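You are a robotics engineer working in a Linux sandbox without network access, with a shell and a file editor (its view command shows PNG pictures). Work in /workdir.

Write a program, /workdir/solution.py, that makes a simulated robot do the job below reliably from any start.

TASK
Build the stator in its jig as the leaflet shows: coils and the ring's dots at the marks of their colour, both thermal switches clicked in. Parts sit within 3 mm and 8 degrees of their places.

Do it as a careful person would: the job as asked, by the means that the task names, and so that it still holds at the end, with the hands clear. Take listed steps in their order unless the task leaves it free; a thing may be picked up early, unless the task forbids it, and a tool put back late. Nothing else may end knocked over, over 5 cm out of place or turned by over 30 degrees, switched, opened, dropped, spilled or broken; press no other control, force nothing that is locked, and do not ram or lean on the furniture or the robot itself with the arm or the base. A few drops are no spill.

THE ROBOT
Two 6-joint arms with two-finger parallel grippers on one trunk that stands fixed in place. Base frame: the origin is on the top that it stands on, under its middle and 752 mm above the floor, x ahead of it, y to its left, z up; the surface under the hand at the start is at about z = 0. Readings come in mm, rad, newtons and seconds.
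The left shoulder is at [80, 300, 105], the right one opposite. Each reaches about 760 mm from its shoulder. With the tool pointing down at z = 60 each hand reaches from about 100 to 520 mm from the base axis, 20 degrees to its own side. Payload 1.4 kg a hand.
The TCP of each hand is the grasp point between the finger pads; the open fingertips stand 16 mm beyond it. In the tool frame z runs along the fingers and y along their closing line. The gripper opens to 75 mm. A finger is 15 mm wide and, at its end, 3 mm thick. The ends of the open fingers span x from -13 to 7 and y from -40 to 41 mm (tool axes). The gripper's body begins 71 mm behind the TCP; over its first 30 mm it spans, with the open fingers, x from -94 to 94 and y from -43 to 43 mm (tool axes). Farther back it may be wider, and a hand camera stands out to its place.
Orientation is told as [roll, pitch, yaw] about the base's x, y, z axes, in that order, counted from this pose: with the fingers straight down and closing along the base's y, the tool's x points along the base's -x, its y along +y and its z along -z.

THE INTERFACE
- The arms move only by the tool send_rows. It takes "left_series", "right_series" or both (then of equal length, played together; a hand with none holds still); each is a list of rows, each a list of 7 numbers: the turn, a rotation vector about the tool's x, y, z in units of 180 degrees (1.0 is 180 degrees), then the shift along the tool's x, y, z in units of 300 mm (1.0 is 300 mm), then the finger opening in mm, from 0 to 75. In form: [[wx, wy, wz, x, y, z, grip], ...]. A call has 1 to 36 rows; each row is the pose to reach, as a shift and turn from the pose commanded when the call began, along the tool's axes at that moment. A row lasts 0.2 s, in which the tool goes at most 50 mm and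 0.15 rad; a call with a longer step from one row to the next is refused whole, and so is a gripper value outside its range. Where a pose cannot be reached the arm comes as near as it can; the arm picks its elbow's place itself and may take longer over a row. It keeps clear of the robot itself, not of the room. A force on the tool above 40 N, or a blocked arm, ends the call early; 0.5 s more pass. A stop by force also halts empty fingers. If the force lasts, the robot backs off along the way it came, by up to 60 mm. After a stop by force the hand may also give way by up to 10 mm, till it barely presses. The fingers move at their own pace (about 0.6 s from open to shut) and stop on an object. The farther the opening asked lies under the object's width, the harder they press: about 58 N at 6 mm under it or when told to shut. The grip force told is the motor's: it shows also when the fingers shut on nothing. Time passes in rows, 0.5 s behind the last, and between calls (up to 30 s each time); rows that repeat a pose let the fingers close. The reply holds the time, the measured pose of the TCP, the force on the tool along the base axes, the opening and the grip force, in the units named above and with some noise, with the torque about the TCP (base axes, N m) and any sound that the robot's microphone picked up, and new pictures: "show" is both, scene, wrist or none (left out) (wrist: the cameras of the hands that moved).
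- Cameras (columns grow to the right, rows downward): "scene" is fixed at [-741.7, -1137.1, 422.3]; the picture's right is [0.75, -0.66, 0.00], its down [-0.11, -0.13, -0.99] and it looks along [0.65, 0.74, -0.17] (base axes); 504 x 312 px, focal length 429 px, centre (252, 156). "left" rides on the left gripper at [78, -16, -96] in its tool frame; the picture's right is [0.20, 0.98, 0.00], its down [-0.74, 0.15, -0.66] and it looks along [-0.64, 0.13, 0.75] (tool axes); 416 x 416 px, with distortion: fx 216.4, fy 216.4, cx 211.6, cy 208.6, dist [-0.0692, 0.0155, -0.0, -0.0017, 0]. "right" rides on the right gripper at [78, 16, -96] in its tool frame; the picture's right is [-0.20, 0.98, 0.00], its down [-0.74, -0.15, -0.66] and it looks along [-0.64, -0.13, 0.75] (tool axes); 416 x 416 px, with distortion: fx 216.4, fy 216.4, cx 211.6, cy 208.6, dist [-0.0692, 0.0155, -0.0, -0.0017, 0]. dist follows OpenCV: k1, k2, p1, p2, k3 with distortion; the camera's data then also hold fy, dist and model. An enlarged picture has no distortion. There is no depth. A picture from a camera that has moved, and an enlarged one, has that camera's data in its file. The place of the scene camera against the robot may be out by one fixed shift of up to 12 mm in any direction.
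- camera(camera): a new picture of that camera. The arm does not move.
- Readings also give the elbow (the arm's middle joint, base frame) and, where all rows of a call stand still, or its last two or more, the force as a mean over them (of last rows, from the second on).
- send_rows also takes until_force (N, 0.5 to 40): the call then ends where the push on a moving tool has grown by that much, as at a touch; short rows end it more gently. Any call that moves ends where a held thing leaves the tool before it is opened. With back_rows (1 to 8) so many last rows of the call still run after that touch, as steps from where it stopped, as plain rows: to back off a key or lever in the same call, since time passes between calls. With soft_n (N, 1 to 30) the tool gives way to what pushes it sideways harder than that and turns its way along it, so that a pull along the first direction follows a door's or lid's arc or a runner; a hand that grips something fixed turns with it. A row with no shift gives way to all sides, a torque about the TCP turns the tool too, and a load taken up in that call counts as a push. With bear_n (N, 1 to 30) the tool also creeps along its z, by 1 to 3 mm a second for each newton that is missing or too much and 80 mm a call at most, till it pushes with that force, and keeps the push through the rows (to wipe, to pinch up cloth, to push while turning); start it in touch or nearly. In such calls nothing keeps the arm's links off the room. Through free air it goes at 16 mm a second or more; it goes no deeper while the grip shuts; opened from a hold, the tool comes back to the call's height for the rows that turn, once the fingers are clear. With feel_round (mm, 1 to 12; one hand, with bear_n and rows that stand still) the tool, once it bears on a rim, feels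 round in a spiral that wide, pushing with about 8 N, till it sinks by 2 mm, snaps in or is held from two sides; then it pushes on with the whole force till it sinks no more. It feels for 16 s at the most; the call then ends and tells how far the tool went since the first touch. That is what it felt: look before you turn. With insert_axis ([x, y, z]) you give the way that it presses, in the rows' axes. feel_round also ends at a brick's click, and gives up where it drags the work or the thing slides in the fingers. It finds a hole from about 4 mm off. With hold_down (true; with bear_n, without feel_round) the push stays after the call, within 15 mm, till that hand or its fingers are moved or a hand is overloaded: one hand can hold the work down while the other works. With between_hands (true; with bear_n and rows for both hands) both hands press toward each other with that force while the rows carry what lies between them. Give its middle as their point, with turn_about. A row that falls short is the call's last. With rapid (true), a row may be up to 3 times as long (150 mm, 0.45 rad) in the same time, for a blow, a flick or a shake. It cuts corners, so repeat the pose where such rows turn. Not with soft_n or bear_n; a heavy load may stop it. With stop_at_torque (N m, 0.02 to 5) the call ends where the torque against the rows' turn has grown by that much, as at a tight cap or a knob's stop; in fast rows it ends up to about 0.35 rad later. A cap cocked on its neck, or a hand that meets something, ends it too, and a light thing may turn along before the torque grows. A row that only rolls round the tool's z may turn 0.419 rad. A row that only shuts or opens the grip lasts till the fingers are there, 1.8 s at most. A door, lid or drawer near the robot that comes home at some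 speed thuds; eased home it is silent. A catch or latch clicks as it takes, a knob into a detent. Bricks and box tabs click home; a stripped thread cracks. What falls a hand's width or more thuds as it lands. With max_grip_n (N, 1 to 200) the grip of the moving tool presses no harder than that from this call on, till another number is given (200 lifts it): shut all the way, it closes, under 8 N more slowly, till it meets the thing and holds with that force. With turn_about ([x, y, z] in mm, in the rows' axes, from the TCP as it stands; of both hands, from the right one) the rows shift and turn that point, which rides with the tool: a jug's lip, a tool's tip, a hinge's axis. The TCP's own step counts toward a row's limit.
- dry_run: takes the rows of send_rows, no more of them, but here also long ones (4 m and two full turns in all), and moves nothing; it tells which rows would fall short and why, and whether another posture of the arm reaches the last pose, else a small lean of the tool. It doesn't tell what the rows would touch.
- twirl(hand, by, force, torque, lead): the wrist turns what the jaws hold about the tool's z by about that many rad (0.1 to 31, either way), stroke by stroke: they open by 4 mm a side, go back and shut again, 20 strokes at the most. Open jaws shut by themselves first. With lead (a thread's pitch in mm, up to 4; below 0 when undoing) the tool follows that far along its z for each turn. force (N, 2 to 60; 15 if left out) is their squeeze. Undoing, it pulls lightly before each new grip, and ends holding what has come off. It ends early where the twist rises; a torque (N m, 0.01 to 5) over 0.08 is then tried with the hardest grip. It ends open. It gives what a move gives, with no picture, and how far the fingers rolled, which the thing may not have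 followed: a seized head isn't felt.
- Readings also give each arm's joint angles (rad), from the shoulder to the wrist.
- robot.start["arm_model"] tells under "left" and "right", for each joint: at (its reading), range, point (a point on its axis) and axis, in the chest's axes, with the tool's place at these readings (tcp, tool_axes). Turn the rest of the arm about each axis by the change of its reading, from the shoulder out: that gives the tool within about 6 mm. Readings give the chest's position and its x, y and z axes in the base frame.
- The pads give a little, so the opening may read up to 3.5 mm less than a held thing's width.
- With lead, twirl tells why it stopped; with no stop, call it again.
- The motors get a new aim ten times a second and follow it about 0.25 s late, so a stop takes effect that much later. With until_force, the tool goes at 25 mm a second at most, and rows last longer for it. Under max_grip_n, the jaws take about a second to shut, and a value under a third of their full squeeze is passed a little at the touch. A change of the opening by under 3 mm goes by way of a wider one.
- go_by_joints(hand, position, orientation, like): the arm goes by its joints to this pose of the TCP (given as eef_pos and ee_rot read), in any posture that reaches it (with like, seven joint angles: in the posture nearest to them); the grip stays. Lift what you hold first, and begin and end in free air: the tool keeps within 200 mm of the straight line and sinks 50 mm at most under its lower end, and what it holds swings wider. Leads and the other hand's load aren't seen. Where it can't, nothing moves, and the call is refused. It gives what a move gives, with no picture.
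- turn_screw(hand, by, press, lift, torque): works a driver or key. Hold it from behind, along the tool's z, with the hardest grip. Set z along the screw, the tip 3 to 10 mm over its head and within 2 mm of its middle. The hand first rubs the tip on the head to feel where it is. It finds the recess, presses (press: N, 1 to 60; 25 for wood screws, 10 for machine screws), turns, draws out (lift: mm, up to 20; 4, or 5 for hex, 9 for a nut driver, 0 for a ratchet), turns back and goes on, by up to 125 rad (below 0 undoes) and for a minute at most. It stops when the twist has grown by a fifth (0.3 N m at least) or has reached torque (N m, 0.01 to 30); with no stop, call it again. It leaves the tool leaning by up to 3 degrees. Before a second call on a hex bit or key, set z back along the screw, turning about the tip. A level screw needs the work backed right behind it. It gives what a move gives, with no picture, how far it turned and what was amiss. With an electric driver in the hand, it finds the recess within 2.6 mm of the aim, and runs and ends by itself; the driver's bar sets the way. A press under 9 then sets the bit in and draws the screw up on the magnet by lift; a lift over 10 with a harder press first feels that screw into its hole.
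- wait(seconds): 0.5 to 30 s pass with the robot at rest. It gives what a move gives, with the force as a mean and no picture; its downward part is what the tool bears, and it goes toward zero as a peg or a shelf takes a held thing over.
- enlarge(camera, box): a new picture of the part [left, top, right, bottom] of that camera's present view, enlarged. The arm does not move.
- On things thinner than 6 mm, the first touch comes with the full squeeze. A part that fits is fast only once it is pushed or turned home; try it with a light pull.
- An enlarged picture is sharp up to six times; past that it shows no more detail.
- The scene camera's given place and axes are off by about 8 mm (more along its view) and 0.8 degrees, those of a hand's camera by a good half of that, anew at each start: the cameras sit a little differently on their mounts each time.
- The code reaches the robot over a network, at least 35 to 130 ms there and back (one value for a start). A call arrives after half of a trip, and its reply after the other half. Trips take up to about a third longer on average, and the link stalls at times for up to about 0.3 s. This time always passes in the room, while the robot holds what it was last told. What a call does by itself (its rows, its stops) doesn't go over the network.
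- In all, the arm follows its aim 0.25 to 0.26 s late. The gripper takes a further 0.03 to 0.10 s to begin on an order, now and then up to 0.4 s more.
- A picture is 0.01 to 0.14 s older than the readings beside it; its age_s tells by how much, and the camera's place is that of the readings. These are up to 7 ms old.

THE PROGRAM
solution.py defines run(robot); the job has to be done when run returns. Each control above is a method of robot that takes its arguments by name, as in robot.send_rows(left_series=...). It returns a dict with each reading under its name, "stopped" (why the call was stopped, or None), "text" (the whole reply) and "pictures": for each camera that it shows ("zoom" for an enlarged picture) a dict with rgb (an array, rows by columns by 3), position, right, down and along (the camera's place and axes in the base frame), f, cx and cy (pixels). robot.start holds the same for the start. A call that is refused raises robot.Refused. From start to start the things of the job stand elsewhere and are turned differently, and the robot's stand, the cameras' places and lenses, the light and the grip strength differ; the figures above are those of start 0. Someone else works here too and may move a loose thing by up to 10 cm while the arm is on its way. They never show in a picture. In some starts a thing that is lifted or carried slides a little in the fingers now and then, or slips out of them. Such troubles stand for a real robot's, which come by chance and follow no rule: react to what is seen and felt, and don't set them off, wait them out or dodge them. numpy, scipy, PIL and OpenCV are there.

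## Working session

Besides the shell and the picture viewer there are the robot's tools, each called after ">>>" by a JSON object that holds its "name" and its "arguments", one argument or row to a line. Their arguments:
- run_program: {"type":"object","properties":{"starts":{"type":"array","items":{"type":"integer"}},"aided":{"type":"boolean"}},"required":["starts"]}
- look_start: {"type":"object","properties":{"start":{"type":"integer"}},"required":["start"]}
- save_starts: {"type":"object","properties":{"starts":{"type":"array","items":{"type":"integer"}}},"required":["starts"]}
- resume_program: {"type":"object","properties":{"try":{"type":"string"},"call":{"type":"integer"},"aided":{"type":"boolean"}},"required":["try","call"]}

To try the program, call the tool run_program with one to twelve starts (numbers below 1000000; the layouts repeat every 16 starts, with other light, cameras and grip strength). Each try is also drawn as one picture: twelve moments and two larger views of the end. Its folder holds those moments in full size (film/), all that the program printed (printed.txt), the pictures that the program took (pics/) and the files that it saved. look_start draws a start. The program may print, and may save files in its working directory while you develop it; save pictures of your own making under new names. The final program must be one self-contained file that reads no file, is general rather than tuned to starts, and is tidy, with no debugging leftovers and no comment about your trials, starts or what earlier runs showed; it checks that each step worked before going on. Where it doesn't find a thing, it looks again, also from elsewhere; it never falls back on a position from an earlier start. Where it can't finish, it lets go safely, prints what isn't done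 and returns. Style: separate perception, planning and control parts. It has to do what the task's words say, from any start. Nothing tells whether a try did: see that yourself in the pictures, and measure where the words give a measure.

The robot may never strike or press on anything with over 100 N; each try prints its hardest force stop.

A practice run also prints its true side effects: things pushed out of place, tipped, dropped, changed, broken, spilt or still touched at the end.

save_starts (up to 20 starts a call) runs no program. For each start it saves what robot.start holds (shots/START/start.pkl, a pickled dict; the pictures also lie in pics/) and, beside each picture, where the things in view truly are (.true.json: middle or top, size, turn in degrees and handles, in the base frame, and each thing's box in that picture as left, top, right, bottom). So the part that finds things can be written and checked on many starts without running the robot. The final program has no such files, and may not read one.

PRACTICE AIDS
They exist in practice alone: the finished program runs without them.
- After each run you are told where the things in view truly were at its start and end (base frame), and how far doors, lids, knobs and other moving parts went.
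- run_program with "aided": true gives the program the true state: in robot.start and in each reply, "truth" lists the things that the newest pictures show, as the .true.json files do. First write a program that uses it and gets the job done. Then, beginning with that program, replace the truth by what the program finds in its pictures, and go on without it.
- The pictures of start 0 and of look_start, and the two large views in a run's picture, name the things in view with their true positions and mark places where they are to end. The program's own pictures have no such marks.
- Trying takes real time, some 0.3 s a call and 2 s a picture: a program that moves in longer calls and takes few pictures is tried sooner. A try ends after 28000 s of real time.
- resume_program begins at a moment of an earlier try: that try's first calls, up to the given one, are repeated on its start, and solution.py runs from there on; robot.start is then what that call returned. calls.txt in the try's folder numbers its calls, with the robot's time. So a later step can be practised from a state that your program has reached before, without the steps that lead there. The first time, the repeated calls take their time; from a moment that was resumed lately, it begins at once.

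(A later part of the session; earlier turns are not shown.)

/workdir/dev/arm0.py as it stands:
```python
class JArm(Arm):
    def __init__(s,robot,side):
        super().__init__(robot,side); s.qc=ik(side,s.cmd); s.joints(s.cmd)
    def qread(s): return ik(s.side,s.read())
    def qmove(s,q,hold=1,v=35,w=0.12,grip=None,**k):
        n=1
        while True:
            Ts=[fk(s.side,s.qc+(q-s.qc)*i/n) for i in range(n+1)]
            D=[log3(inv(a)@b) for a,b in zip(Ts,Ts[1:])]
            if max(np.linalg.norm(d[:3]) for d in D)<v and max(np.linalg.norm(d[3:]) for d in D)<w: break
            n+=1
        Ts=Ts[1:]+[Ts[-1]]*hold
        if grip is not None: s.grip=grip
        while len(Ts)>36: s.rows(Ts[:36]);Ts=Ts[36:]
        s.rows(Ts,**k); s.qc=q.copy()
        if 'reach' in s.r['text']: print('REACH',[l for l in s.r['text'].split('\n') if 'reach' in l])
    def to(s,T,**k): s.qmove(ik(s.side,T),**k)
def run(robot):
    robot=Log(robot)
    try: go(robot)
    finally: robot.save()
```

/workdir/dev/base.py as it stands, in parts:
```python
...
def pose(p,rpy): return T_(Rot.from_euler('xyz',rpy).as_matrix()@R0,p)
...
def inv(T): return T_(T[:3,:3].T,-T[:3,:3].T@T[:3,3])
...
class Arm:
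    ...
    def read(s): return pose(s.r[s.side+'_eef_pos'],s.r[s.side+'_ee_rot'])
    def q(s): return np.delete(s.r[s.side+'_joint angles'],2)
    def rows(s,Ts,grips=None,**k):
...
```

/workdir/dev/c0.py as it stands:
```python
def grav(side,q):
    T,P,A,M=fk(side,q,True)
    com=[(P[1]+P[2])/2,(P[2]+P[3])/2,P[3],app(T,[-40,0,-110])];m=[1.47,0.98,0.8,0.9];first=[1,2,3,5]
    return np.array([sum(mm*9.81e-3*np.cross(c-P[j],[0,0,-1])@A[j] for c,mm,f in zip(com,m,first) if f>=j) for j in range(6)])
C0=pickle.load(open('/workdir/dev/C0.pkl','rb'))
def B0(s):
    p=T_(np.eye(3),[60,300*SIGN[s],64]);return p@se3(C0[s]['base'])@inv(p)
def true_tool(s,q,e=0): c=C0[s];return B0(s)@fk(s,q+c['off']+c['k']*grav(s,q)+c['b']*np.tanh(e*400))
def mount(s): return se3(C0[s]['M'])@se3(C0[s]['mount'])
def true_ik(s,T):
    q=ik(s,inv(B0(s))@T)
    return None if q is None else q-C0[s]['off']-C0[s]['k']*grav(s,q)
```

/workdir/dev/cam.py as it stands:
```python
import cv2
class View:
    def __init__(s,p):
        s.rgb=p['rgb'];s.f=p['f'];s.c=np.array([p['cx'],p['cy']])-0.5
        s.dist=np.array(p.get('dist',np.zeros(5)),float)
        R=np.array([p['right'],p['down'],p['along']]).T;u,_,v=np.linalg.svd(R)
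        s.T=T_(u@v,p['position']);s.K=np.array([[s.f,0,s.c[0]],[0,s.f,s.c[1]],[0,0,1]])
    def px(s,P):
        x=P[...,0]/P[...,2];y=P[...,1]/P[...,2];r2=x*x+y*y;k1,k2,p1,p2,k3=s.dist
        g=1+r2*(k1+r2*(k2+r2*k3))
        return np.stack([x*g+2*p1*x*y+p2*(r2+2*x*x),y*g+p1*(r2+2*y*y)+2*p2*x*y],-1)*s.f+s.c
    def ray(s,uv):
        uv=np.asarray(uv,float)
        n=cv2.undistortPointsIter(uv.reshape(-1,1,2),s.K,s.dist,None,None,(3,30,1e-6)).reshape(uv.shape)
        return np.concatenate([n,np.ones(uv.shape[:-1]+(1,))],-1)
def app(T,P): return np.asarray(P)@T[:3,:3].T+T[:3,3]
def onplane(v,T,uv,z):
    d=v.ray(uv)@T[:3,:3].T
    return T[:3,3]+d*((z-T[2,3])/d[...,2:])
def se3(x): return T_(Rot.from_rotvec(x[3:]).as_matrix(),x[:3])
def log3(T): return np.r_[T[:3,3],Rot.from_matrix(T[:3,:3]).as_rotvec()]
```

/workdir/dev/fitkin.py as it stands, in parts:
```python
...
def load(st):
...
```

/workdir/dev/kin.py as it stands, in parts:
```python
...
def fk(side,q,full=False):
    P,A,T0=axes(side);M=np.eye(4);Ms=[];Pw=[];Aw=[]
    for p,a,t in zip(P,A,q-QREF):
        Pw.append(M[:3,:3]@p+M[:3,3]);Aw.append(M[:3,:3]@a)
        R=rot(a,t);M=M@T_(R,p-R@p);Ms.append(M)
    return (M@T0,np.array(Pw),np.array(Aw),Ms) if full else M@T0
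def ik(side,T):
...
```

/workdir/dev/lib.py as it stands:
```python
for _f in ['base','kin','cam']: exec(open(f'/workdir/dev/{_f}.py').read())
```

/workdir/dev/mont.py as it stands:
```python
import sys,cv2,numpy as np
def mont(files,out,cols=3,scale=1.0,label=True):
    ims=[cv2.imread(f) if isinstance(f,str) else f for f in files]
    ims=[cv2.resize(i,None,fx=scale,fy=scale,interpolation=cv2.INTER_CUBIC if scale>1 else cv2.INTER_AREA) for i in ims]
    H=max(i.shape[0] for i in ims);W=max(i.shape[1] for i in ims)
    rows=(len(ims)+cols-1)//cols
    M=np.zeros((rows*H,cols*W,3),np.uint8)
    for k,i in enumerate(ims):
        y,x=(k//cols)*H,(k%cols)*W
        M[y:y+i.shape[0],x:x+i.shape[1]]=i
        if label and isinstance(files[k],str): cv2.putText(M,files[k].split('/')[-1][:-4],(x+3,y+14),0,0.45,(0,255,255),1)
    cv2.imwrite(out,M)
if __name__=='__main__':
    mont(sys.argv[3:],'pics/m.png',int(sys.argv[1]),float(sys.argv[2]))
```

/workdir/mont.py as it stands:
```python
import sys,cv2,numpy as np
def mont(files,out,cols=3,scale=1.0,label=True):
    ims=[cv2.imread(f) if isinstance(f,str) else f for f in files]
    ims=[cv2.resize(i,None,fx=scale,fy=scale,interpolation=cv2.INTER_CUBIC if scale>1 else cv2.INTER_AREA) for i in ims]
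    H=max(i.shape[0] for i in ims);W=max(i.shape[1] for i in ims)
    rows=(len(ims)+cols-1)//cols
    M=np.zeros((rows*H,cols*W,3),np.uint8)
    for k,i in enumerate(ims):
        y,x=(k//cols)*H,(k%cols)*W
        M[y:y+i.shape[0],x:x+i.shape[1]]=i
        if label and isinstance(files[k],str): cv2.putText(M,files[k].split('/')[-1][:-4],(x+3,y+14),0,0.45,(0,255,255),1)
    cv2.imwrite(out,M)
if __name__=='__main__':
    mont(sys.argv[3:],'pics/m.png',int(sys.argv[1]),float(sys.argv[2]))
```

```bash
cd /workdir && P=runs/006_start0/pics; python3 mont.py 4 1 $P/000_left.png $P/000_right.png $P/003_left.png $P/010_left.png $P/017_zoom.png $P/036_zoom.png $P/056_zoom.png $P/083_zoom.png $P/117_zoom.png $P/135_zoom.png $P/154_zoom.png $P/176_zoom.png; ls runs/007_start0/pics; cat dev/e4.py
```

```text
000_left.json
000_left.png
000_right.json
000_right.png
000_scene.json
000_scene.png
008_zoom.json
008_zoom.png
011_zoom.json
011_zoom.png
013_zoom.json
013_zoom.png
016_zoom.json
016_zoom.png
019_zoom.json
019_zoom.png
024_zoom.json
024_zoom.png
029_zoom.json
029_zoom.png
030_zoom.json
030_zoom.png
036_zoom.json
036_zoom.png
041_zoom.json
041_zoom.png
042_zoom.json
042_zoom.png
def go(robot):
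    def zoom(A,P,size,tag,**x):
        C=true_tool(A.side,A.qread(),A.qc-A.qread())@mount(A.side);p=app(inv(C),P);u=p[:2]/p[2]
        u=u*(1-0.0692*(u@u)+0.0155*(u@u)**2)*216.4+[211.6,208.6];h=size/2/p[2]*216.4
        h=max(h,35);u=np.clip(u,h,416-h)
        robot.extra={'side':A.side,'tag':tag,'C':C,'P':P,**x}
        robot.enlarge(camera=A.side,box=[int(u[0]-h),int(u[1]-h),int(u[0]+h),int(u[1]+h)])
    def to(A,p,r,**k):
        q=true_ik(A.side,pose(p,r));assert ok(q),(p,r,q);A.qmove(q,hold=2,**k)
    L=JArm(robot,'left');R=JArm(robot,'right')
    to(L,[330,220,140],[0,0,-.5],grip=30)
    to(R,[300,-200,140],[0,0,1.0])
    to(R,[310,-50,90],[0,-0.35,1.57])
    for y in [0,-0.8,-1.57,0.7]:
        to(L,[320,130,110],[0,0,y]);T=true_tool('left',L.qread(),L.qc-L.qread());zoom(R,app(T,[0,0,-25]),120,'hand',tool=T,w=L.r['left_width'])
    to(L,[330,260,140],[0,0,0],grip=75)
    to(R,[310,-70,55],[0,-0.5,1.57]);zoom(R,[333,30,25],120,'jig')
    to(R,[300,-150,110],[0,0,1.57])
    to(R,[215,-215,100],[0,-.4,1.8]);to(R,[215,-215,45],[0,-.5,1.8]);zoom(R,[186,-118,12],90,'ring')
    to(R,[215,-215,100],[0,-.2,1.]);to(R,[230,-320,100],[0,0,0.5]);to(R,[230,-320,35],[0,-.45,0.5]);zoom(R,[286,-293,12],40,'switch');zoom(R,[393,-270,30],80,'wedge')
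    to(R,[300,-320,130],[0,0,0])
    to(L,[250,370,130],[0,0,-1.3]);to(L,[265,345,45],[0,-.5,-1.3]);zoom(L,[287,255,32],80,'coil');to(L,[250,370,130],[0,0,-1.3])
    to(L,[330,430,130],[0,0,-1.]);to(L,[350,420,90],[0,-.4,-1.05]);zoom(L,[408,321,32],80,'coil2');zoom(L,[341,316,32],80,'coil2');to(L,[330,430,130],[0,0,-1.])
```

View /workdir/pics/m.png

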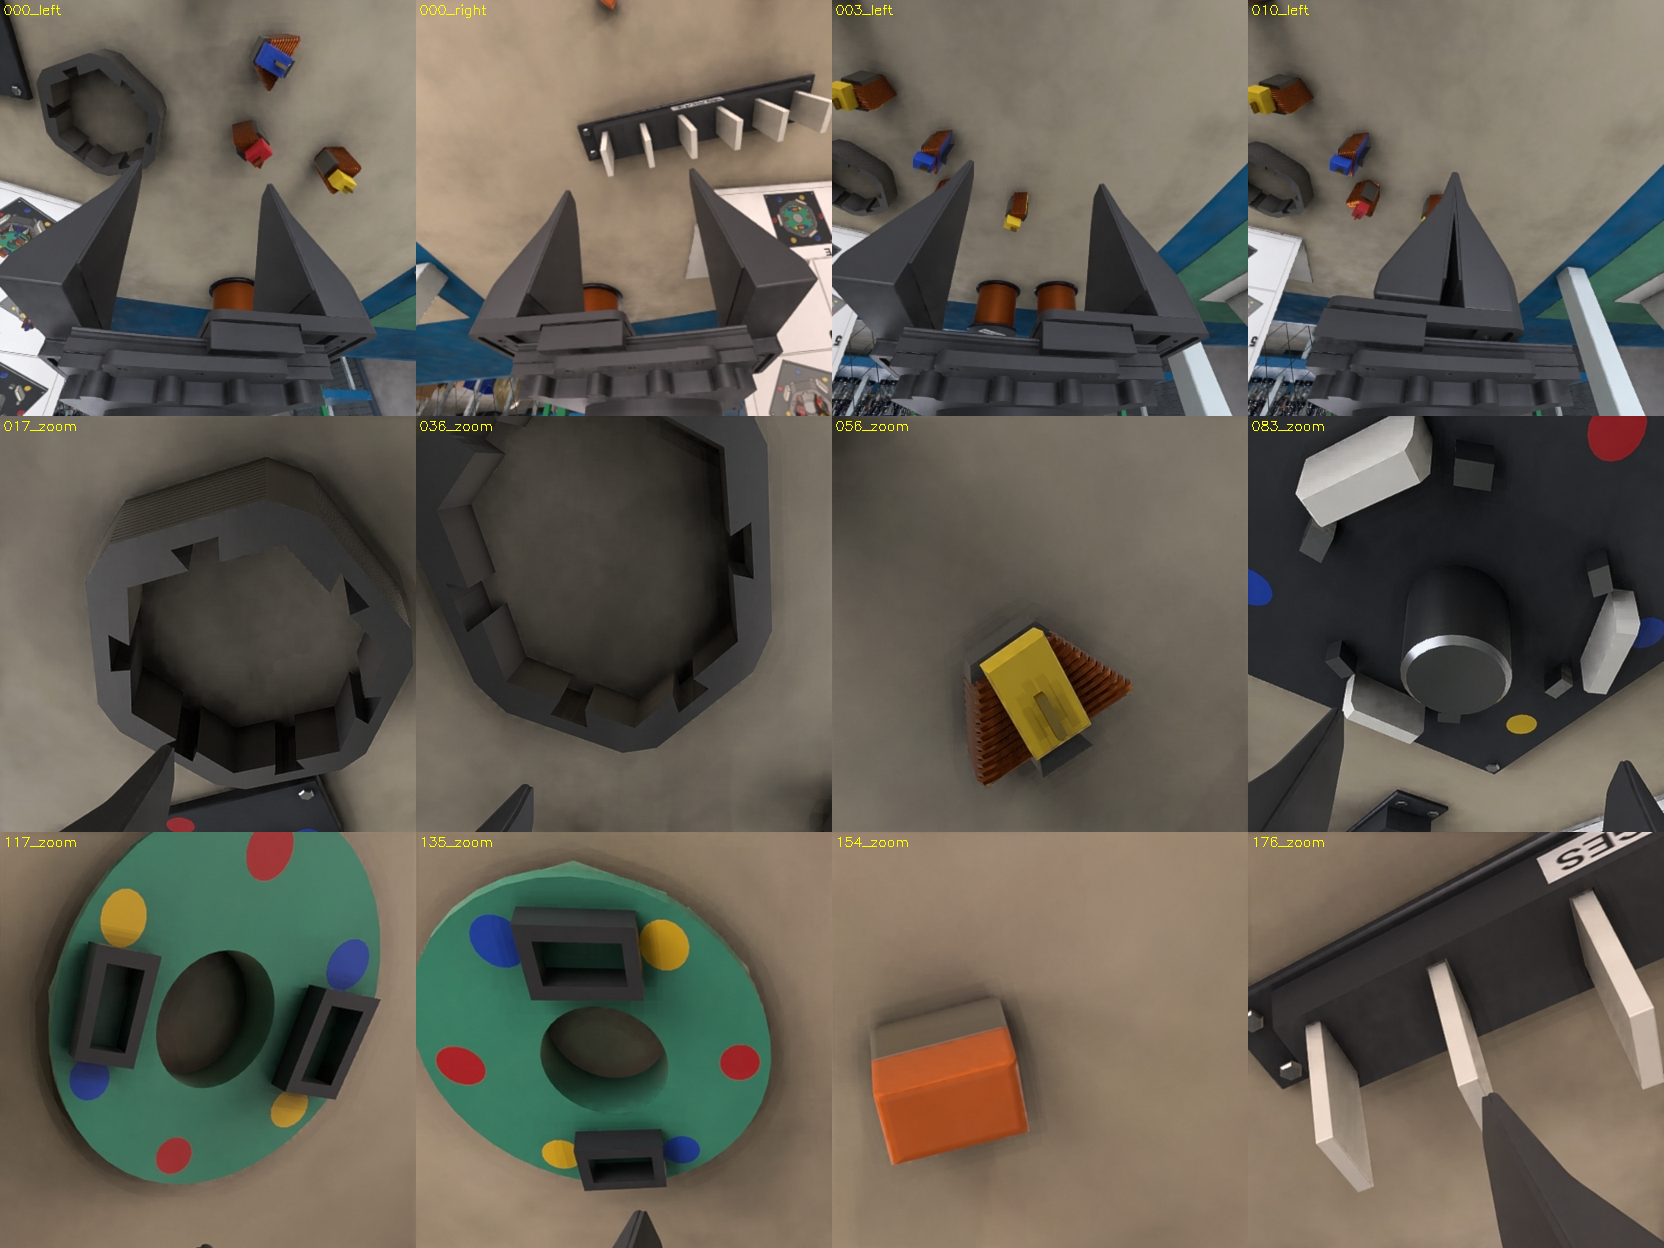

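```bash
cd /workdir && cat > dev/e5.py <<'EOF'
def go(robot):
    rng=np.random.default_rng(1);out=[]
    A=JArm(robot,'left')
    DB=np.radians([.4,.65,.65,.45,.5,.48]);SG=np.array([1,1,-1,1,1,-1])
    def play(Q,**k): A.rows([fk('left',q) for q in Q],**k);A.qc=Q[-1].copy()
    def rec(tag,qt):
        out.append((tag,qt,A.qc.copy(),A.qread(),A.read()[:3,3]-fk('left',qt)[:3,3]))
    for base in [pose([330,60,120],[0,0,-.7]),pose([300,-40,110],[0,0,-2.])]:
      A.to(base)
      for i in range(8):
        for mode in ['ff','dith','dith2','slow']:
            T=base.copy();T[:3,3]+=rng.uniform(-4,4,3);qt=ik('left',T)
            if mode=='ff':
                for it in range(3):
                    e=qt-A.qread();play([qt+DB*np.sign(e)*(abs(e)>0.0007)]*2);rec('ff%d'%it,qt)
            if mode=='slow':
                q0=A.qread();e=qt-q0;play([q0+e*t+DB*np.sign(e) for t in np.linspace(0,1,7)]);rec('slow',qt)
            if mode=='dith':
                play([qt+DB*SG*a*(-1)**k for k,a in enumerate(np.linspace(2.5,0.6,12))]+[qt]);rec('dith',qt)
            if mode=='dith2':
                play([qt+DB*SG*a*(-1)**k for k,a in enumerate(np.linspace(2,0.7,8)) for _ in range(2)]+[qt]);rec('dith2',qt)
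    pickle.dump(out,open('out.pkl','wb'))
    for tag in ['ff0','ff1','ff2','slow','dith','dith2']:
        O=[o for o in out if o[0]==tag];E=np.array([o[4] for o in O]);Q=np.degrees([o[3]-o[1] for o in O])
        print(tag,E.mean(0).round(2),E.std(0).round(2),Q.mean(0).round(2),Q.std(0).round(2))
EOF
cat dev/base.py dev/kin.py dev/cam.py dev/arm0.py dev/c0.py dev/e5.py > solution.py
```

```text
(no output)
```

>>> {"name": "run_program", "arguments": {
  "starts": [0,5]
}}

```text
start 0: the program ran to its end; ended at 208 s after 99 calls; force stops 0; side effects: none; picture: runs/009_start0/film.png
truly, at the start (base frame, mm): stator yoke middle [411.0, 198.0, 14.0], turned -94.0 degrees; red coil middle [177.0, 90.0, 32.0], turned 35.0 degrees; slot wedge middle [400.0, -130.0, 33.0], turned 0.0 degrees; yellow coil middle [402.0, 425.0, 32.0], turned 76.0 degrees; slot wedge middle [400.0, -166.0, 33.0], turned 0.0 degrees; blue coil middle [204.0, 248.0, 32.0], turned 138.0 degrees; slot wedge middle [400.0, -202.0, 33.0], turned 0.0 degrees; red coil middle [397.0, 333.0, 32.0], turned -31.0 degrees; slot wedge middle [400.0, -238.0, 33.0], turned 0.0 degrees; yellow coil middle [280.0, 263.0, 32.0], turned -1.0 degrees; slot wedge middle [400.0, -274.0, 33.0], turned 0.0 degrees; blue coil middle [330.0, 326.0, 32.0], turned 78.0 degrees; slot wedge middle [400.0, -310.0, 33.0], turned 0.0 degrees; link ring middle [188.0, -112.0, 12.0], turned -120.0 degrees; thermal switch middle [293.0, -284.0, 12.0], turned 45.0 degrees; wire spool middle [700.0, -420.0, 50.0], turned -82.0 degrees
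truly, at the end (base frame, mm): stator yoke middle [411.0, 198.0, 14.0], turned -94.0 degrees; red coil middle [177.0, 90.0, 32.0], turned 35.0 degrees; slot wedge middle [400.0, -130.0, 33.0], turned 0.0 degrees; yellow coil middle [402.0, 425.0, 32.0], turned 76.0 degrees; slot wedge middle [400.0, -166.0, 33.0], turned 0.0 degrees; blue coil middle [204.0, 248.0, 32.0], turned 138.0 degrees; slot wedge middle [400.0, -202.0, 33.0], turned 0.0 degrees; red coil middle [397.0, 333.0, 32.0], turned -31.0 degrees; slot wedge middle [400.0, -238.0, 33.0], turned 0.0 degrees; yellow coil middle [280.0, 263.0, 32.0], turned -1.0 degrees; slot wedge middle [400.0, -274.0, 33.0], turned 0.0 degrees; blue coil middle [330.0, 326.0, 32.0], turned 78.0 degrees; slot wedge middle [400.0, -310.0, 33.0], turned 0.0 degrees; link ring middle [188.0, -112.0, 12.0], turned -120.0 degrees; thermal switch middle [293.0, -284.0, 12.0], turned 45.0 degrees; leaflet middle [616.0, -20.0, 133.0], turned -98.0 degrees
ff0 [-0.41 -0.18 -1.36] [1.31 0.65 2.21] [ 0.04 -0.    0.32 -0.24 -0.07 -0.04] [0.14 0.31 0.29 0.27 0.16 0.15]
ff1 [-0.35  0.32 -0.67] [1.1  0.99 1.2 ] [ 0.    0.05  0.09  0.02 -0.01  0.11] [0.16 0.18 0.37 0.28 0.09 0.17]
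ff2 [-0.3  -0.58 -0.55] [0.96 1.01 0.87] [ 0.07  0.02  0.09 -0.12 -0.04 -0.07] [0.14 0.17 0.35 0.23 0.1  0.14]
slow [-0.35  0.17 -1.05] [0.97 0.79 1.29] [0.03 0.17 0.01 0.08 0.02 0.01] [0.16 0.29 0.38 0.26 0.11 0.11]
dith [-0.23  0.11 -0.75] [0.59 0.46 1.05] [-0.    0.03  0.15 -0.07 -0.04  0.03] [0.07 0.24 0.24 0.15 0.08 0.09]
dith2 [-0.45  0.17 -1.42] [0.65 0.61 0.7 ] [-0.01  0.08  0.23 -0.09 -0.11  0.04] [0.1  0.21 0.32 0.23 0.11 0.12]

start 5: the program ran to its end; ended at 206 s after 99 calls; force stops 0; side effects: none; picture: runs/009_start5/film.png
truly, at the start (base frame, mm): stator yoke middle [390.0, 284.0, 14.0], turned -16.0 degrees; red coil middle [107.0, 111.0, 32.0], turned 17.0 degrees; slot wedge middle [400.0, -80.0, 33.0], turned 0.0 degrees; yellow coil middle [498.0, 439.0, 32.0], turned -176.0 degrees; slot wedge middle [400.0, -116.0, 33.0], turned 0.0 degrees; blue coil middle [226.0, 406.0, 32.0], turned -142.0 degrees; slot wedge middle [400.0, -152.0, 33.0], turned 0.0 degrees; red coil middle [393.0, 439.0, 32.0], turned -107.0 degrees; slot wedge middle [400.0, -188.0, 33.0], turned 0.0 degrees; yellow coil middle [239.0, 301.0, 32.0], turned -15.0 degrees; slot wedge middle [400.0, -224.0, 33.0], turned 0.0 degrees; blue coil middle [233.0, 536.0, 32.0], turned 28.0 degrees; slot wedge middle [400.0, -260.0, 33.0], turned 0.0 degrees; thermal switch middle [220.0, -115.0, 12.0], turned 137.0 degrees; thermal switch middle [334.0, -197.0, 12.0], turned 63.0 degrees; leaflet middle [624.0, 139.0, 133.0], turned -88.0 degrees
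truly, at the end (base frame, mm): stator yoke middle [390.0, 284.0, 14.0], turned -16.0 degrees; red coil middle [107.0, 111.0, 32.0], turned 17.0 degrees; slot wedge middle [400.0, -80.0, 33.0], turned 0.0 degrees; yellow coil middle [498.0, 439.0, 32.0], turned -176.0 degrees; slot wedge middle [400.0, -116.0, 33.0], turned 0.0 degrees; blue coil middle [226.0, 406.0, 32.0], turned -142.0 degrees; slot wedge middle [400.0, -152.0, 33.0], turned 0.0 degrees; red coil middle [393.0, 439.0, 32.0], turned -107.0 degrees; slot wedge middle [400.0, -188.0, 33.0], turned 0.0 degrees; yellow coil middle [239.0, 301.0, 32.0], turned -15.0 degrees; slot wedge middle [400.0, -224.0, 33.0], turned 0.0 degrees; blue coil middle [233.0, 536.0, 32.0], turned 28.0 degrees; slot wedge middle [400.0, -260.0, 33.0], turned 0.0 degrees; thermal switch middle [220.0, -115.0, 12.0], turned 137.0 degrees; thermal switch middle [334.0, -197.0, 12.0], turned 63.0 degrees; wire spool middle [700.0, -370.0, 50.0], turned -82.0 degrees
ff0 [-0.68  0.26 -1.12] [1.01 1.03 2.15] [ 0.02  0.03  0.23 -0.04 -0.09 -0.03] [0.16 0.28 0.4  0.26 0.27 0.18]
ff1 [ 0.02  0.42 -0.18] [0.98 1.1  1.04] [-0.01  0.02  0.04  0.04  0.04 -0.01] [0.16 0.18 0.24 0.23 0.2  0.18]
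ff2 [-0.13 -0.15  0.29] [1.14 1.19 0.92] [-0.03  0.02 -0.1   0.08 -0.12 -0.04] [0.16 0.12 0.3  0.2  0.23 0.17]
slow [ 0.29  0.37 -0.82] [0.89 0.93 1.41] [-0.04  0.18 -0.05  0.09  0.06 -0.08] [0.16 0.22 0.39 0.29 0.13 0.14]
dith [-0.22  0.17 -0.52] [0.64 0.57 1.13] [-0.01  0.01  0.13 -0.04 -0.07 -0.01] [0.07 0.25 0.3  0.18 0.07 0.08]
dith2 [-0.07  0.14 -0.54] [0.44 0.42 0.95] [-0.02  0.11 -0.04  0.07 -0.05  0.02] [0.05 0.16 0.31 0.22 0.11 0.08]
```

```bash
cd /workdir && cat > dev/e6.py <<'EOF'
def go(robot):
    out=[];A=JArm(robot,'left')
    SG=np.array([1,1,-1,1,1,-1])
    def play(Q,**k): A.rows([fk('left',q) for q in Q],**k);A.qc=Q[-1].copy()
    A.to(pose([330,60,120],[0,0,-.7]));q0=A.qc.copy()
    seq=np.r_[-2,-1,0,np.arange(0.1,1.3,0.05),1.0,0.7,np.arange(0.5,-1,-0.05),-.6,-.3,np.arange(0,1.6,0.15)]
    for a in seq:
        play([q0+np.radians(a)*SG],show='wrist');out.append((a,A.r['pictures']['left']|{'rgb':np.zeros((2,2,3))},A.read(),A.q(),A.r['left_contact_force']))
    for i in range(3):
        robot.wait(seconds=5);A.r=robot.camera(camera='left');out.append((a,A.r['pictures']['left']|{'rgb':np.zeros((2,2,3))},None,None,None))
    pickle.dump((q0,out),open('out.pkl','wb'));print(A.r.keys(),A.r['text'])
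EOF
cat dev/base.py dev/kin.py dev/cam.py dev/arm0.py dev/c0.py dev/e6.py > solution.py; cat dev/fitkin.py | head -20
```

```text
exec(open('/workdir/dev/lib.py').read())
from scipy.optimize import least_squares
MOUNT={'left':np.array([78,-16.3,-96.7,-0.599,-0.4875,1.3015]),'right':np.array([78,16.3,-96.7,-0.516,-0.632,1.687])}
def grav(side,q):
    T,P,A,M=fk(side,q,True)
    com=[(P[1]+P[2])/2,(P[2]+P[3])/2,P[3],app(T,[-40,0,-110])];m=[1.47,0.98,0.8,0.9];first=[1,2,3,5]
    return np.array([sum(mm*9.81e-3*np.cross(c-P[j],[0,0,-1])@A[j] for c,mm,f in zip(com,m,first) if f>=j) for j in range(6)])
def load(st):
    D=[d for d in pickle.load(open(f'dev/cal{st}.pkl','rb')) if d['n']=='send_rows']
    for side in SIGN:
        x=np.mean([log3(inv(d['read'])@d['Tc']) for d in D if d['side']==side],0); MOUNT[side]=x
    prev=None
    for d in D:
        d['q']=ik(d['side'],d['Tc']@inv(se3(MOUNT[d['side']])));d['qc']=ik(d['side'],d['cmd']);d['g']=grav(d['side'],d['q'])
        d['e']=d['qc']-d['q']
    return D
def fit(D,feats,verbose=True,scale=False):
    nf=len(feats)
    for d in D: d['X']=np.array([f(d) for f in feats])
    def split(x): return x[:5],{s:x[5+i*(6+6*nf):5+(i+1)*(6+6*nf)] for i,s in enumerate(SIGN)}
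```

>>> {"name": "run_program", "arguments": {
  "starts": [0]
}}

```text
start 0: the program ran to its end; ended at 85 s after 80 calls; force stops 0; side effects: none; picture: runs/010_start0/film.png
truly, at the start (base frame, mm): stator yoke middle [411.0, 198.0, 14.0], turned -94.0 degrees; red coil middle [177.0, 90.0, 32.0], turned 35.0 degrees; slot wedge middle [400.0, -130.0, 33.0], turned 0.0 degrees; yellow coil middle [402.0, 425.0, 32.0], turned 76.0 degrees; slot wedge middle [400.0, -166.0, 33.0], turned 0.0 degrees; blue coil middle [204.0, 248.0, 32.0], turned 138.0 degrees; slot wedge middle [400.0, -202.0, 33.0], turned 0.0 degrees; red coil middle [397.0, 333.0, 32.0], turned -31.0 degrees; slot wedge middle [400.0, -238.0, 33.0], turned 0.0 degrees; yellow coil middle [280.0, 263.0, 32.0], turned -1.0 degrees; slot wedge middle [400.0, -274.0, 33.0], turned 0.0 degrees; blue coil middle [330.0, 326.0, 32.0], turned 78.0 degrees; slot wedge middle [400.0, -310.0, 33.0], turned 0.0 degrees; link ring middle [188.0, -112.0, 12.0], turned -120.0 degrees; thermal switch middle [293.0, -284.0, 12.0], turned 45.0 degrees; wire spool middle [700.0, -420.0, 50.0], turned -82.0 degrees
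truly, at the end (base frame, mm): stator yoke middle [411.0, 198.0, 14.0], turned -94.0 degrees; red coil middle [177.0, 90.0, 32.0], turned 35.0 degrees; slot wedge middle [400.0, -130.0, 33.0], turned 0.0 degrees; yellow coil middle [402.0, 425.0, 32.0], turned 76.0 degrees; slot wedge middle [400.0, -166.0, 33.0], turned 0.0 degrees; blue coil middle [204.0, 248.0, 32.0], turned 138.0 degrees; slot wedge middle [400.0, -202.0, 33.0], turned 0.0 degrees; red coil middle [397.0, 333.0, 32.0], turned -31.0 degrees; slot wedge middle [400.0, -238.0, 33.0], turned 0.0 degrees; yellow coil middle [280.0, 263.0, 32.0], turned -1.0 degrees; slot wedge middle [400.0, -274.0, 33.0], turned 0.0 degrees; blue coil middle [330.0, 326.0, 32.0], turned 78.0 degrees; slot wedge middle [400.0, -310.0, 33.0], turned 0.0 degrees; link ring middle [188.0, -112.0, 12.0], turned -120.0 degrees; thermal switch middle [288.0, -163.0, 12.0], turned -88.0 degrees; thermal switch middle [293.0, -284.0, 12.0], turned 45.0 degrees
dict_keys(['stopped', 'text', 'taken', 'pictures']) taken
```

```bash
cd /workdir && cat > dev/t.py <<'EOF'
exec(open('/workdir/dev/lib.py').read())
q0,out=pickle.load(open('runs/010_start0/out.pkl','rb'));SG=np.array([1,1,-1,1,1,-1])
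M=se3(np.mean([log3(inv(o[2])@View(o[1]).T) for o in out if o[2] is not None],0));print(log3(M))
np.set_printoptions(precision=2)
for a,p,T,q,F in out:
    qq=ik('left',View(p).T@inv(M));print('%5.2f'%a,np.degrees(qq-q0)*SG,'' if T is None else np.degrees(ik('left',T)-qq),F)
EOF
python3 dev/t.py
```

```text
[ 77.859 -16.221 -96.912  -0.599  -0.487   1.301]
-2.00 [-1.76 -0.77 -1.3  -1.83 -1.8  -1.57] [-0.02  0.    0.03 -0.03 -0.03 -0.08] [1.2, -1.2, 1.2]
-1.00 [-1.3  -0.69 -1.18 -1.41 -1.38 -1.19] [-0.03 -0.08  0.14 -0.11 -0.01  0.  ] [-1.2, 2.1, -1.3]
 0.00 [-0.24 -0.51 -0.38 -0.41 -0.44 -0.49] [-0.02 -0.01  0.02  0.01  0.06 -0.06] [-1.9, 2.6, -1.8]
 0.10 [-0.2  -0.54 -0.41 -0.46 -0.38 -0.21] [-0.02 -0.03  0.01  0.01 -0.01 -0.03] [-1.0, 1.5, -0.3]
 0.15 [-0.18 -0.52 -0.39 -0.45 -0.38 -0.22] [-0.04 -0.05  0.04  0.   -0.01 -0.04] [-1.7, 2.0, 0.1]
 0.20 [-0.18 -0.52 -0.38 -0.45 -0.38 -0.21] [-0.03 -0.03  0.01  0.01 -0.01 -0.02] [-1.2, 0.8, -1.0]
 0.25 [-0.02 -0.03  0.03  0.14 -0.29  0.01] [ 0.    0.03 -0.02  0.02  0.01 -0.02] [-2.5, 2.1, -1.1]
 0.30 [-0.02 -0.04  0.02  0.12 -0.3   0.01] [ 0.01  0.06 -0.06  0.04  0.01 -0.  ] [-1.7, 0.3, -1.5]
 0.35 [-0.03 -0.05  0.    0.07 -0.3   0.02] [ 0.01 -0.03  0.07 -0.05  0.01  0.  ] [0.3, 0.3, 0.1]
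 0.40 [-0.02 -0.06  0.01  0.1  -0.29  0.02] [ 0.02 -0.03  0.08 -0.08  0.01  0.02] [-0.9, 0.9, -0.4]
 0.45 [ 0.07  0.02  0.09  0.14 -0.21  0.28] [-0.02  0.    0.01  0.03 -0.02 -0.06] [-1.6, 1.2, -1.3]
 0.50 [ 0.07  0.01  0.09  0.13 -0.23  0.28] [-0.    0.01 -0.    0.04  0.05  0.06] [-0.7, 0.9, -0.6]
 0.55 [ 0.07  0.01  0.09  0.13 -0.23  0.29] [-0.01  0.03 -0.03  0.05 -0.01 -0.05] [-1.9, 0.4, -0.7]
 0.60 [ 0.36 -0.    0.11  0.15  0.31  0.29] [-0.03 -0.07  0.16 -0.12 -0.03 -0.07] [-1.3, 1.9, -0.4]
 0.65 [ 0.37 -0.04  0.04  0.09  0.3   0.29] [-0.04 -0.03  0.09 -0.06 -0.01 -0.07] [0.2, -0.3, 0.4]
 0.70 [0.48 0.01 0.09 0.26 0.3  0.31] [ 0.01 -0.01  0.05 -0.04 -0.02 -0.01] [-2.5, 2.3, -2.1]
 0.75 [0.48 0.02 0.11 0.29 0.31 0.34] [-0.   -0.06  0.12 -0.08 -0.03  0.02] [-1.6, 0.8, -1.0]
 0.80 [0.48 0.01 0.11 0.29 0.31 0.34] [ 0.01 -0.04  0.06 -0.04 -0.03  0.03] [-1.8, 2.0, -1.8]
 0.85 [0.49 0.38 0.33 0.42 0.35 0.61] [ 0.   -0.02  0.02 -0.01  0.05  0.01] [-2.6, 2.7, -1.4]
 0.90 [0.54 0.34 0.31 0.4  0.33 0.62] [-0.01 -0.05  0.07 -0.05 -0.05 -0.07] [-1.3, 1.9, 0.4]
 0.95 [0.56 0.49 0.53 0.55 0.34 0.63] [ 0.    0.   -0.03  0.03 -0.06 -0.01] [-3.5, 3.2, -1.3]
 1.00 [0.59 0.39 0.41 0.61 0.35 0.97] [ 0.02  0.02 -0.08  0.04 -0.07 -0.03] [-0.6, 1.1, -0.4]
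 1.05 [0.58 0.42 0.46 0.61 0.35 0.95] [ 0.02  0.03 -0.08  0.05 -0.06 -0.04] [-2.2, 2.4, -0.2]
 1.10 [0.6  0.44 0.44 0.59 0.35 0.95] [ 0.02  0.02 -0.08  0.04 -0.07 -0.04] [-1.3, 1.8, -0.1]
 1.15 [0.61 0.46 0.46 0.59 0.35 0.94] [ 0.02  0.02 -0.08  0.05 -0.07 -0.03] [-1.2, 1.6, -1.5]
 1.20 [0.93 0.73 0.74 0.81 0.76 0.94] [ 0.03 -0.01  0.04 -0.03  0.04  0.01] [-3.2, 2.7, -0.9]
 1.25 [0.98 0.86 0.82 0.82 0.93 1.  ] [-0.02  0.02  0.   -0.01 -0.08  0.01] [-2.0, 2.5, -1.0]
 1.00 [0.85 0.8  0.73 0.73 0.83 0.98] [ 0.02  0.01 -0.04  0.04 -0.03  0.08] [-1.8, 1.8, -1.0]
 0.70 [0.83 0.84 0.82 0.78 0.84 0.81] [ 0.   -0.03  0.04 -0.   -0.05  0.04] [-1.9, 0.1, -1.1]
 0.50 [0.66 0.88 0.93 0.87 0.65 0.84] [ 0.04 -0.06  0.09 -0.04  0.03  0.06] [-3.0, 1.7, -0.6]
 0.45 [0.66 0.88 0.95 0.89 0.66 0.83] [ 0.04 -0.04  0.08 -0.05  0.02  0.04] [-1.7, 0.7, -1.0]
 0.40 [0.67 0.78 0.79 0.7  0.55 0.79] [-0.03  0.02 -0.02  0.    0.02 -0.05] [1.4, -0.3, 0.3]
 0.35 [0.66 0.77 0.76 0.69 0.55 0.8 ] [-0.02  0.04 -0.05  0.01  0.02 -0.05] [-0.1, -1.1, 0.2]
 0.30 [0.65 0.79 0.79 0.7  0.55 0.8 ] [-0.01  0.02 -0.02  0.    0.02 -0.04] [-0.1, -0.4, 0.3]
 0.25 [0.46 0.74 0.67 0.58 0.46 0.58] [-0.01  0.05 -0.06  0.05  0.05 -0.07] [1.0, -2.2, 1.7]
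 0.20 [0.46 0.75 0.68 0.6  0.46 0.57] [-0.01  0.02 -0.02  0.02  0.05  0.04] [1.4, -0.6, 0.1]
 0.15 [0.46 0.71 0.57 0.48 0.46 0.57] [-0.03  0.03 -0.05  0.03  0.05  0.02] [1.7, -0.8, -0.1]
 0.10 [0.46 0.71 0.57 0.49 0.46 0.56] [-0.03  0.03 -0.04  0.03  0.05  0.01] [1.0, -1.4, 0.4]
 0.05 [0.24 0.77 0.59 0.49 0.39 0.39] [-0.   -0.05  0.04 -0.08  0.    0.05] [2.2, -1.5, 1.0]
 0.00 [0.23 0.81 0.65 0.54 0.39 0.39] [ 0.01  0.04 -0.07  0.03 -0.    0.05] [-0.7, -0.6, 1.0]
-0.05 [0.22 0.8  0.65 0.53 0.39 0.38] [-0.01  0.06 -0.11  0.07 -0.    0.03] [0.0, -0.6, 0.3]
-0.10 [0.22 0.79 0.65 0.53 0.39 0.38] [-0.01  0.06 -0.11  0.07  0.    0.02] [0.4, 0.1, 0.3]
-0.15 [0.11 0.7  0.28 0.03 0.15 0.17] [ 0.02 -0.   -0.05  0.11  0.01  0.02] [3.1, -3.1, 1.0]
-0.20 [-0.01  0.72  0.2   0.01  0.19  0.17] [-0.02  0.   -0.02  0.01  0.03 -0.03] [2.8, -0.6, 1.4]
-0.25 [-0.12  0.72  0.2   0.01  0.19  0.17] [-0.04  0.01 -0.04  0.01 -0.03  0.  ] [0.7, -1.0, 0.7]
-0.30 [-0.16  0.41 -0.11 -0.24  0.1   0.16] [-0.02  0.04 -0.01 -0.03 -0.05 -0.02] [2.5, -0.8, 1.1]
-0.35 [-0.16  0.42 -0.11 -0.23  0.1   0.16] [-0.04  0.02  0.02 -0.05 -0.05 -0.04] [1.5, -2.0, 1.0]
-0.40 [-0.13  0.4  -0.14 -0.25  0.1   0.11] [-0.04  0.04 -0.01 -0.03 -0.05 -0.06] [2.4, -1.6, 1.6]
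-0.45 [-0.22  0.36 -0.25 -0.27  0.03 -0.16] [-0.01  0.05 -0.08 -0.02 -0.04  0.01] [1.0, -1.0, 0.1]
-0.50 [-0.23  0.37 -0.21 -0.24  0.04 -0.16] [-0.    0.04 -0.07 -0.03 -0.04  0.01] [0.2, -0.7, -0.8]
-0.55 [-0.23  0.36 -0.22 -0.25  0.03 -0.17] [-0.01  0.08 -0.14  0.02 -0.04 -0.01] [-0.3, -0.2, -0.9]
-0.60 [-0.3   0.21 -0.26 -0.47 -0.16 -0.47] [ 0.04  0.03 -0.06  0.03  0.04  0.07] [0.7, -1.6, 1.0]
-0.65 [-0.3   0.21 -0.26 -0.48 -0.16 -0.47] [ 0.03  0.01 -0.03  0.02  0.04  0.06] [2.9, -1.7, 0.6]
-0.70 [-0.44  0.22 -0.26 -0.47 -0.16 -0.46] [ 0.03 -0.05  0.04  0.01  0.04  0.05] [2.0, -2.1, -0.3]
-0.75 [-0.44  0.25 -0.2  -0.4  -0.15 -0.46] [ 0.04  0.02 -0.05  0.08  0.03  0.05] [-0.6, 0.4, 0.0]
-0.80 [-0.45  0.18 -0.27 -0.48 -0.15 -0.46] [ 0.04 -0.02  0.    0.04  0.03  0.05] [2.4, -2.2, 1.1]
-0.85 [-0.53 -0.31 -1.02 -0.93 -0.33 -0.73] [ 0.03  0.04 -0.06  0.06  0.05 -0.02] [-0.3, -0.4, -0.3]
-0.90 [-0.53 -0.32 -1.   -0.92 -0.31 -0.74] [ 0.02 -0.01  0.02 -0.01  0.04  0.07] [0.5, -1.2, 0.4]
-0.95 [-0.52 -0.28 -0.93 -0.86 -0.32 -0.76] [ 0.01 -0.05  0.06 -0.05  0.04  0.05] [-1.3, 0.0, -1.5]
-0.60 [-0.52 -0.31 -0.97 -0.89 -0.38 -0.69] [ 0.   -0.02  0.03 -0.02 -0.01 -0.01] [0.5, -0.9, -0.2]
-0.30 [-0.29 -0.3  -0.78 -0.44 -0.31 -0.6 ] [ 0.02  0.   -0.   -0.05  0.02  0.04] [1.3, 0.2, 0.4]
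 0.00 [-0.19 -0.27 -0.63 -0.3  -0.11 -0.43] [ 0.01  0.03 -0.04 -0.01 -0.01 -0.04] [-1.3, 1.1, 0.1]
 0.15 [-0.11 -0.28 -0.64 -0.32 -0.12 -0.44] [ 0.02 -0.03  0.05 -0.07  0.01 -0.02] [-1.8, 1.7, -0.9]
 0.30 [ 0.03 -0.27 -0.55 -0.24 -0.01 -0.17] [ 0.02 -0.06  0.1  -0.08  0.01 -0.  ] [-1.4, 0.2, -0.8]
 0.45 [ 0.26 -0.01  0.07  0.24  0.06 -0.06] [ 0.    0.01 -0.01  0.07  0.05  0.04] [-1.5, 1.4, -1.0]
 0.60 [0.29 0.01 0.14 0.4  0.12 0.23] [-0.03 -0.07  0.13 -0.04 -0.01 -0.02] [-2.2, 1.9, -0.7]
 0.75 [0.46 0.16 0.39 0.6  0.15 0.36] [ 0.01  0.06 -0.07  0.05  0.02  0.03] [-1.4, 1.4, -1.6]
 0.90 [0.65 0.35 0.56 0.66 0.21 0.52] [ 0.    0.04 -0.07  0.1  -0.05 -0.03] [-0.9, 2.7, -1.6]
 1.05 [0.94 0.51 0.64 0.68 0.76 0.57] [ 0.04 -0.03 -0.    0.01  0.03  0.05] [-1.4, 2.2, -1.0]
 1.20 [1.   0.5  0.55 0.6  0.77 0.68] [-0.01 -0.03  0.02 -0.01  0.03  0.02] [-0.4, 0.5, -0.1]
 1.35 [1.19 0.71 0.78 0.75 0.73 0.81] [ 0.01 -0.06  0.12 -0.04  0.06  0.01] [-1.8, 2.3, -1.1]
 1.50 [1.24 1.42 1.8  1.65 0.77 1.12] [ 0.02  0.04  0.    0.01  0.02 -0.02] [-2.1, 3.3, -0.8]
 1.50 [1.28 1.43 1.87 1.66 0.78 1.12]  None
 1.50 [1.31 1.45 1.92 1.65 0.79 1.13]  None
 1.50 [1.36 1.54 2.04 1.67 0.8  1.13]  None
```

```bash
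cd /workdir && cat > dev/t.py <<'EOF'
exec(open('/workdir/dev/lib.py').read())
for f in ['runs/009_start0/log.pkl','runs/009_start5/log.pkl','runs/005_start16/log.pkl']:
  log=pickle.load(open(f,'rb'));E=[];Tq=[]
  for n,k,r,t,x in log[2:]:
    if n!='send_rows' or x['side']!='left': continue
    q=ik('left',pose(r['left_eef_pos'],r['left_ee_rot']));T,P,A,M=fk('left',q,True)
    F=np.array(r['left_contact_force']);Mo=np.array(r['left_wrist_torque'])
    Tq.append([(np.cross((T[:3,3]-p)/1000,F)+Mo)@a for p,a in zip(P,A)]);E.append(ik('left',x['cmd'])-q)
  E=np.array(E);Tq=np.array(Tq)
  print([ (np.polyfit(E[:,j],Tq[:,j],1)[0].round(1),np.corrcoef(E[:,j],Tq[:,j])[0,1].round(2),Tq[:,j].std().round(2)) for j in range(6)])
print(log[5][2]['text']);print(log[5][2].keys())
EOF
python3 dev/t.py | sed 's/np.float64//g'; python3 mont.py 8 0.5 shots/*/pics/000_left.png shots/*/pics/000_right.png
```

```text
[((-16.6), (-0.3), (0.23)), ((13.5), (0.39), (0.38)), ((-45.5), (-0.64), (0.67)), ((40.4), (0.49), (0.52)), ((-3.1), (-0.16), (0.09)), ((-2.3), (-0.17), (0.07))]
[((-18.7), (-0.31), (0.22)), ((12.5), (0.37), (0.36)), ((-41.4), (-0.56), (0.67)), ((39.3), (0.45), (0.53)), ((-4.1), (-0.18), (0.1)), ((-1.5), (-0.12), (0.07))]
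[((-18.6), (-0.47), (0.23)), ((13.9), (0.59), (0.27)), ((-45.6), (-0.79), (0.65)), ((21.9), (0.33), (0.46)), ((2.6), (0.19), (0.11)), ((-3.1), (-0.33), (0.08))]
t: 9.2
left_eef_pos: [325.6, 40.7, 143.7]
left_ee_rot: [-0.033, -0.066, 0.358]
left_contact_force: [-1.4, 1.1, -1.8]
left_mean force: [-2.25, 1.88, -1.85]
left_wrist_torque: [-0.06, 0.01, 0.01]
left_width: 74.7
left_finger_force: 0.1
left_joint angles: [0.689, 0.421, 0.0, 1.229, 1.429, 1.613, 1.045]
left_elbow: [159.7, 219.2, 346.0]
right_eef_pos: [397.1, -295.2, 124.2]
right_ee_rot: [0.007, 0.016, 0.0]
right_contact_force: [-0.2, 1.2, -0.2]
right_mean force: [0.03, -0.04, 0.0]
right_wrist_torque: [-0.04, 0.0, 0.01]
right_width: 75.3
right_finger_force: 0.1
right_joint angles: [0.009, 0.445, 0.0, 1.285, 1.428, 1.564, 0.009]
right_elbow: [195.3, -300.8, 341.3]
left joints allow a turn about the tool's z of: [3.316, -0.873]
chest position: [-0.1, -0.2, 104.9]
chest axes: [[1.0, 0.0, 0.0], [0.0, 1.0, 0.0], [0.0, 0.0, 1.0]]
dict_keys(['stopped', 'text', 't', 'left_eef_pos', 'left_ee_rot', 'left_contact_force', 'left_mean force', 'left_wrist_torque', 'left_width', 'left_finger_force', 'left_joint angles', 'left_elbow', 'right_eef_pos', 'right_ee_rot', 'right_contact_force', 'right_mean force', 'right_wrist_torque', 'right_width', 'right_finger_force', 'right_joint angles', 'right_elbow', "left joints allow a turn about the tool's z of", 'chest position', 'chest axes', 'pictures'])
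```

View /workdir/pics/m.png

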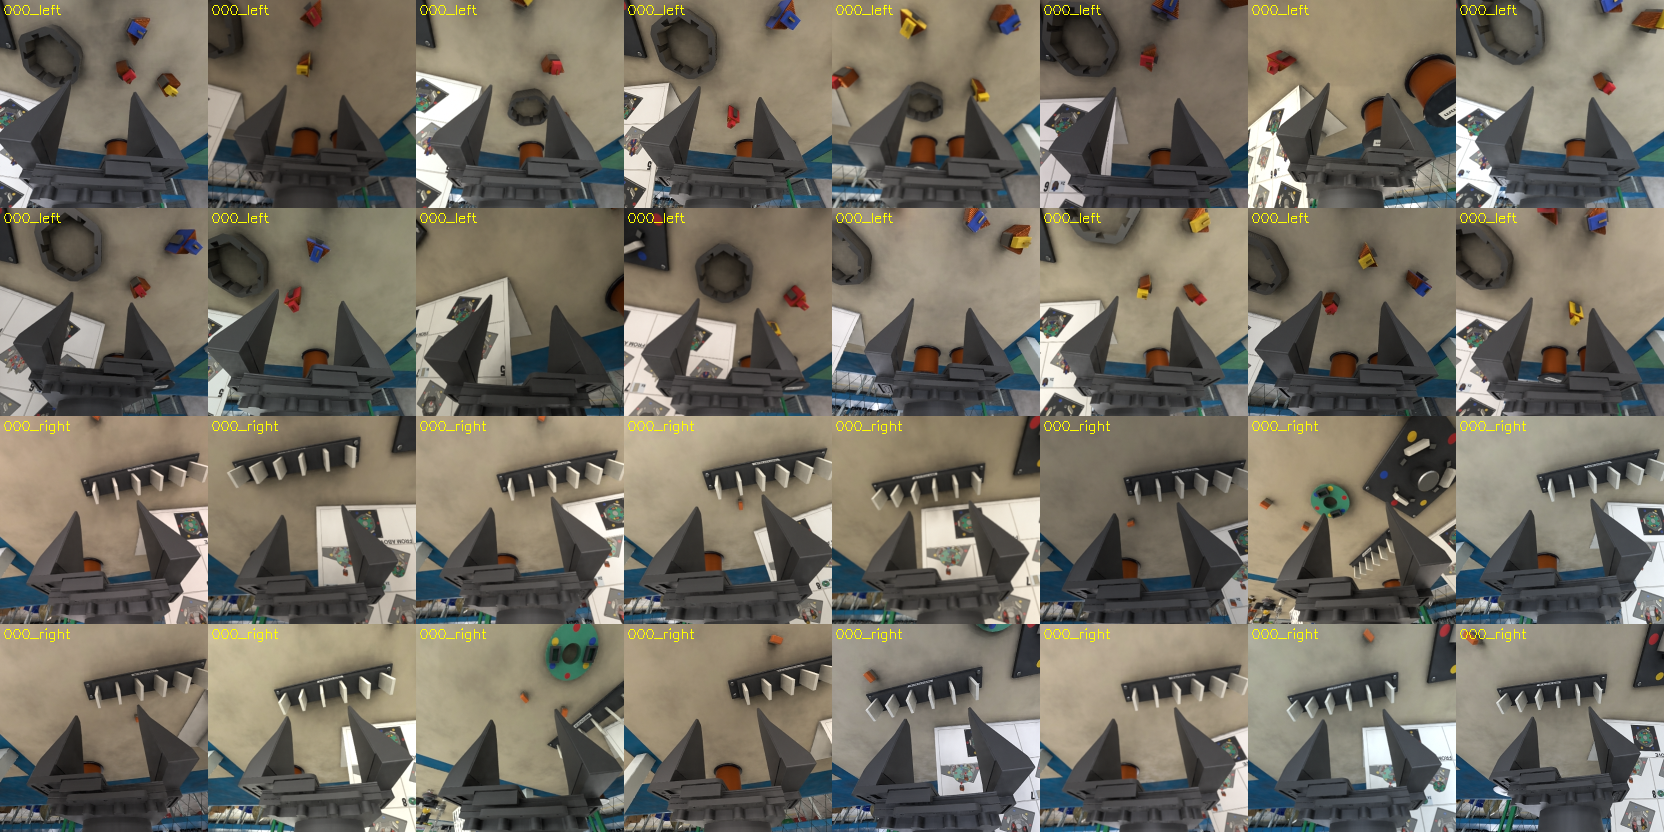

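```bash
cd /workdir && P=runs/007_start0/pics; python3 mont.py 4 1 $P/008_zoom.png $P/011_zoom.png $P/013_zoom.png $P/016_zoom.png $P/019_zoom.png $P/024_zoom.png $P/036_zoom.png $P/042_zoom.png; ls runs/007_start0/film | head -30; python3 - <<'EOF'
import pickle,json,glob
for s in range(16):
    th={}
    for f in glob.glob(f'/workdir/shots/{s}/pics/*.true.json'):
        for t in json.load(open(f))['things']:
            th[(t['name'],tuple(t['centre']))]=t
    print(s,[(t['name'][:4],int(t['centre'][0]),int(t['centre'][1]),int(t['yaw'])) for t in th.values() if t['name'] in('leaflet','wire spool')])
EOF
```

```text
00_0s.png
01_7s.png
02_14s.png
03_14s.png
04_22s.png
05_28s.png
06_34s.png
07_40s.png
08_46s.png
09_46s.png
10_51s.png
11_54s.png
0 [('wire', 700, -420, -82)]
1 [('leaf', 577, -100, -98)]
2 [('leaf', 578, 103, -102)]
3 []
4 []
5 [('leaf', 624, 139, -88)]
6 [('leaf', 624, -126, -98)]
7 [('wire', 700, -420, -82), ('wire', 720, 420, -125)]
8 [('leaf', 624, -96, -98)]
9 []
10 [('leaf', 573, 6, -89), ('wire', 700, -420, -82)]
11 [('wire', 700, -420, -82)]
12 [('leaf', 568, -144, -93), ('wire', 720, 320, -125)]
13 [('leaf', 612, 57, -77)]
14 [('wire', 424, 382, -80)]
15 [('wire', 700, -420, -82)]
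```

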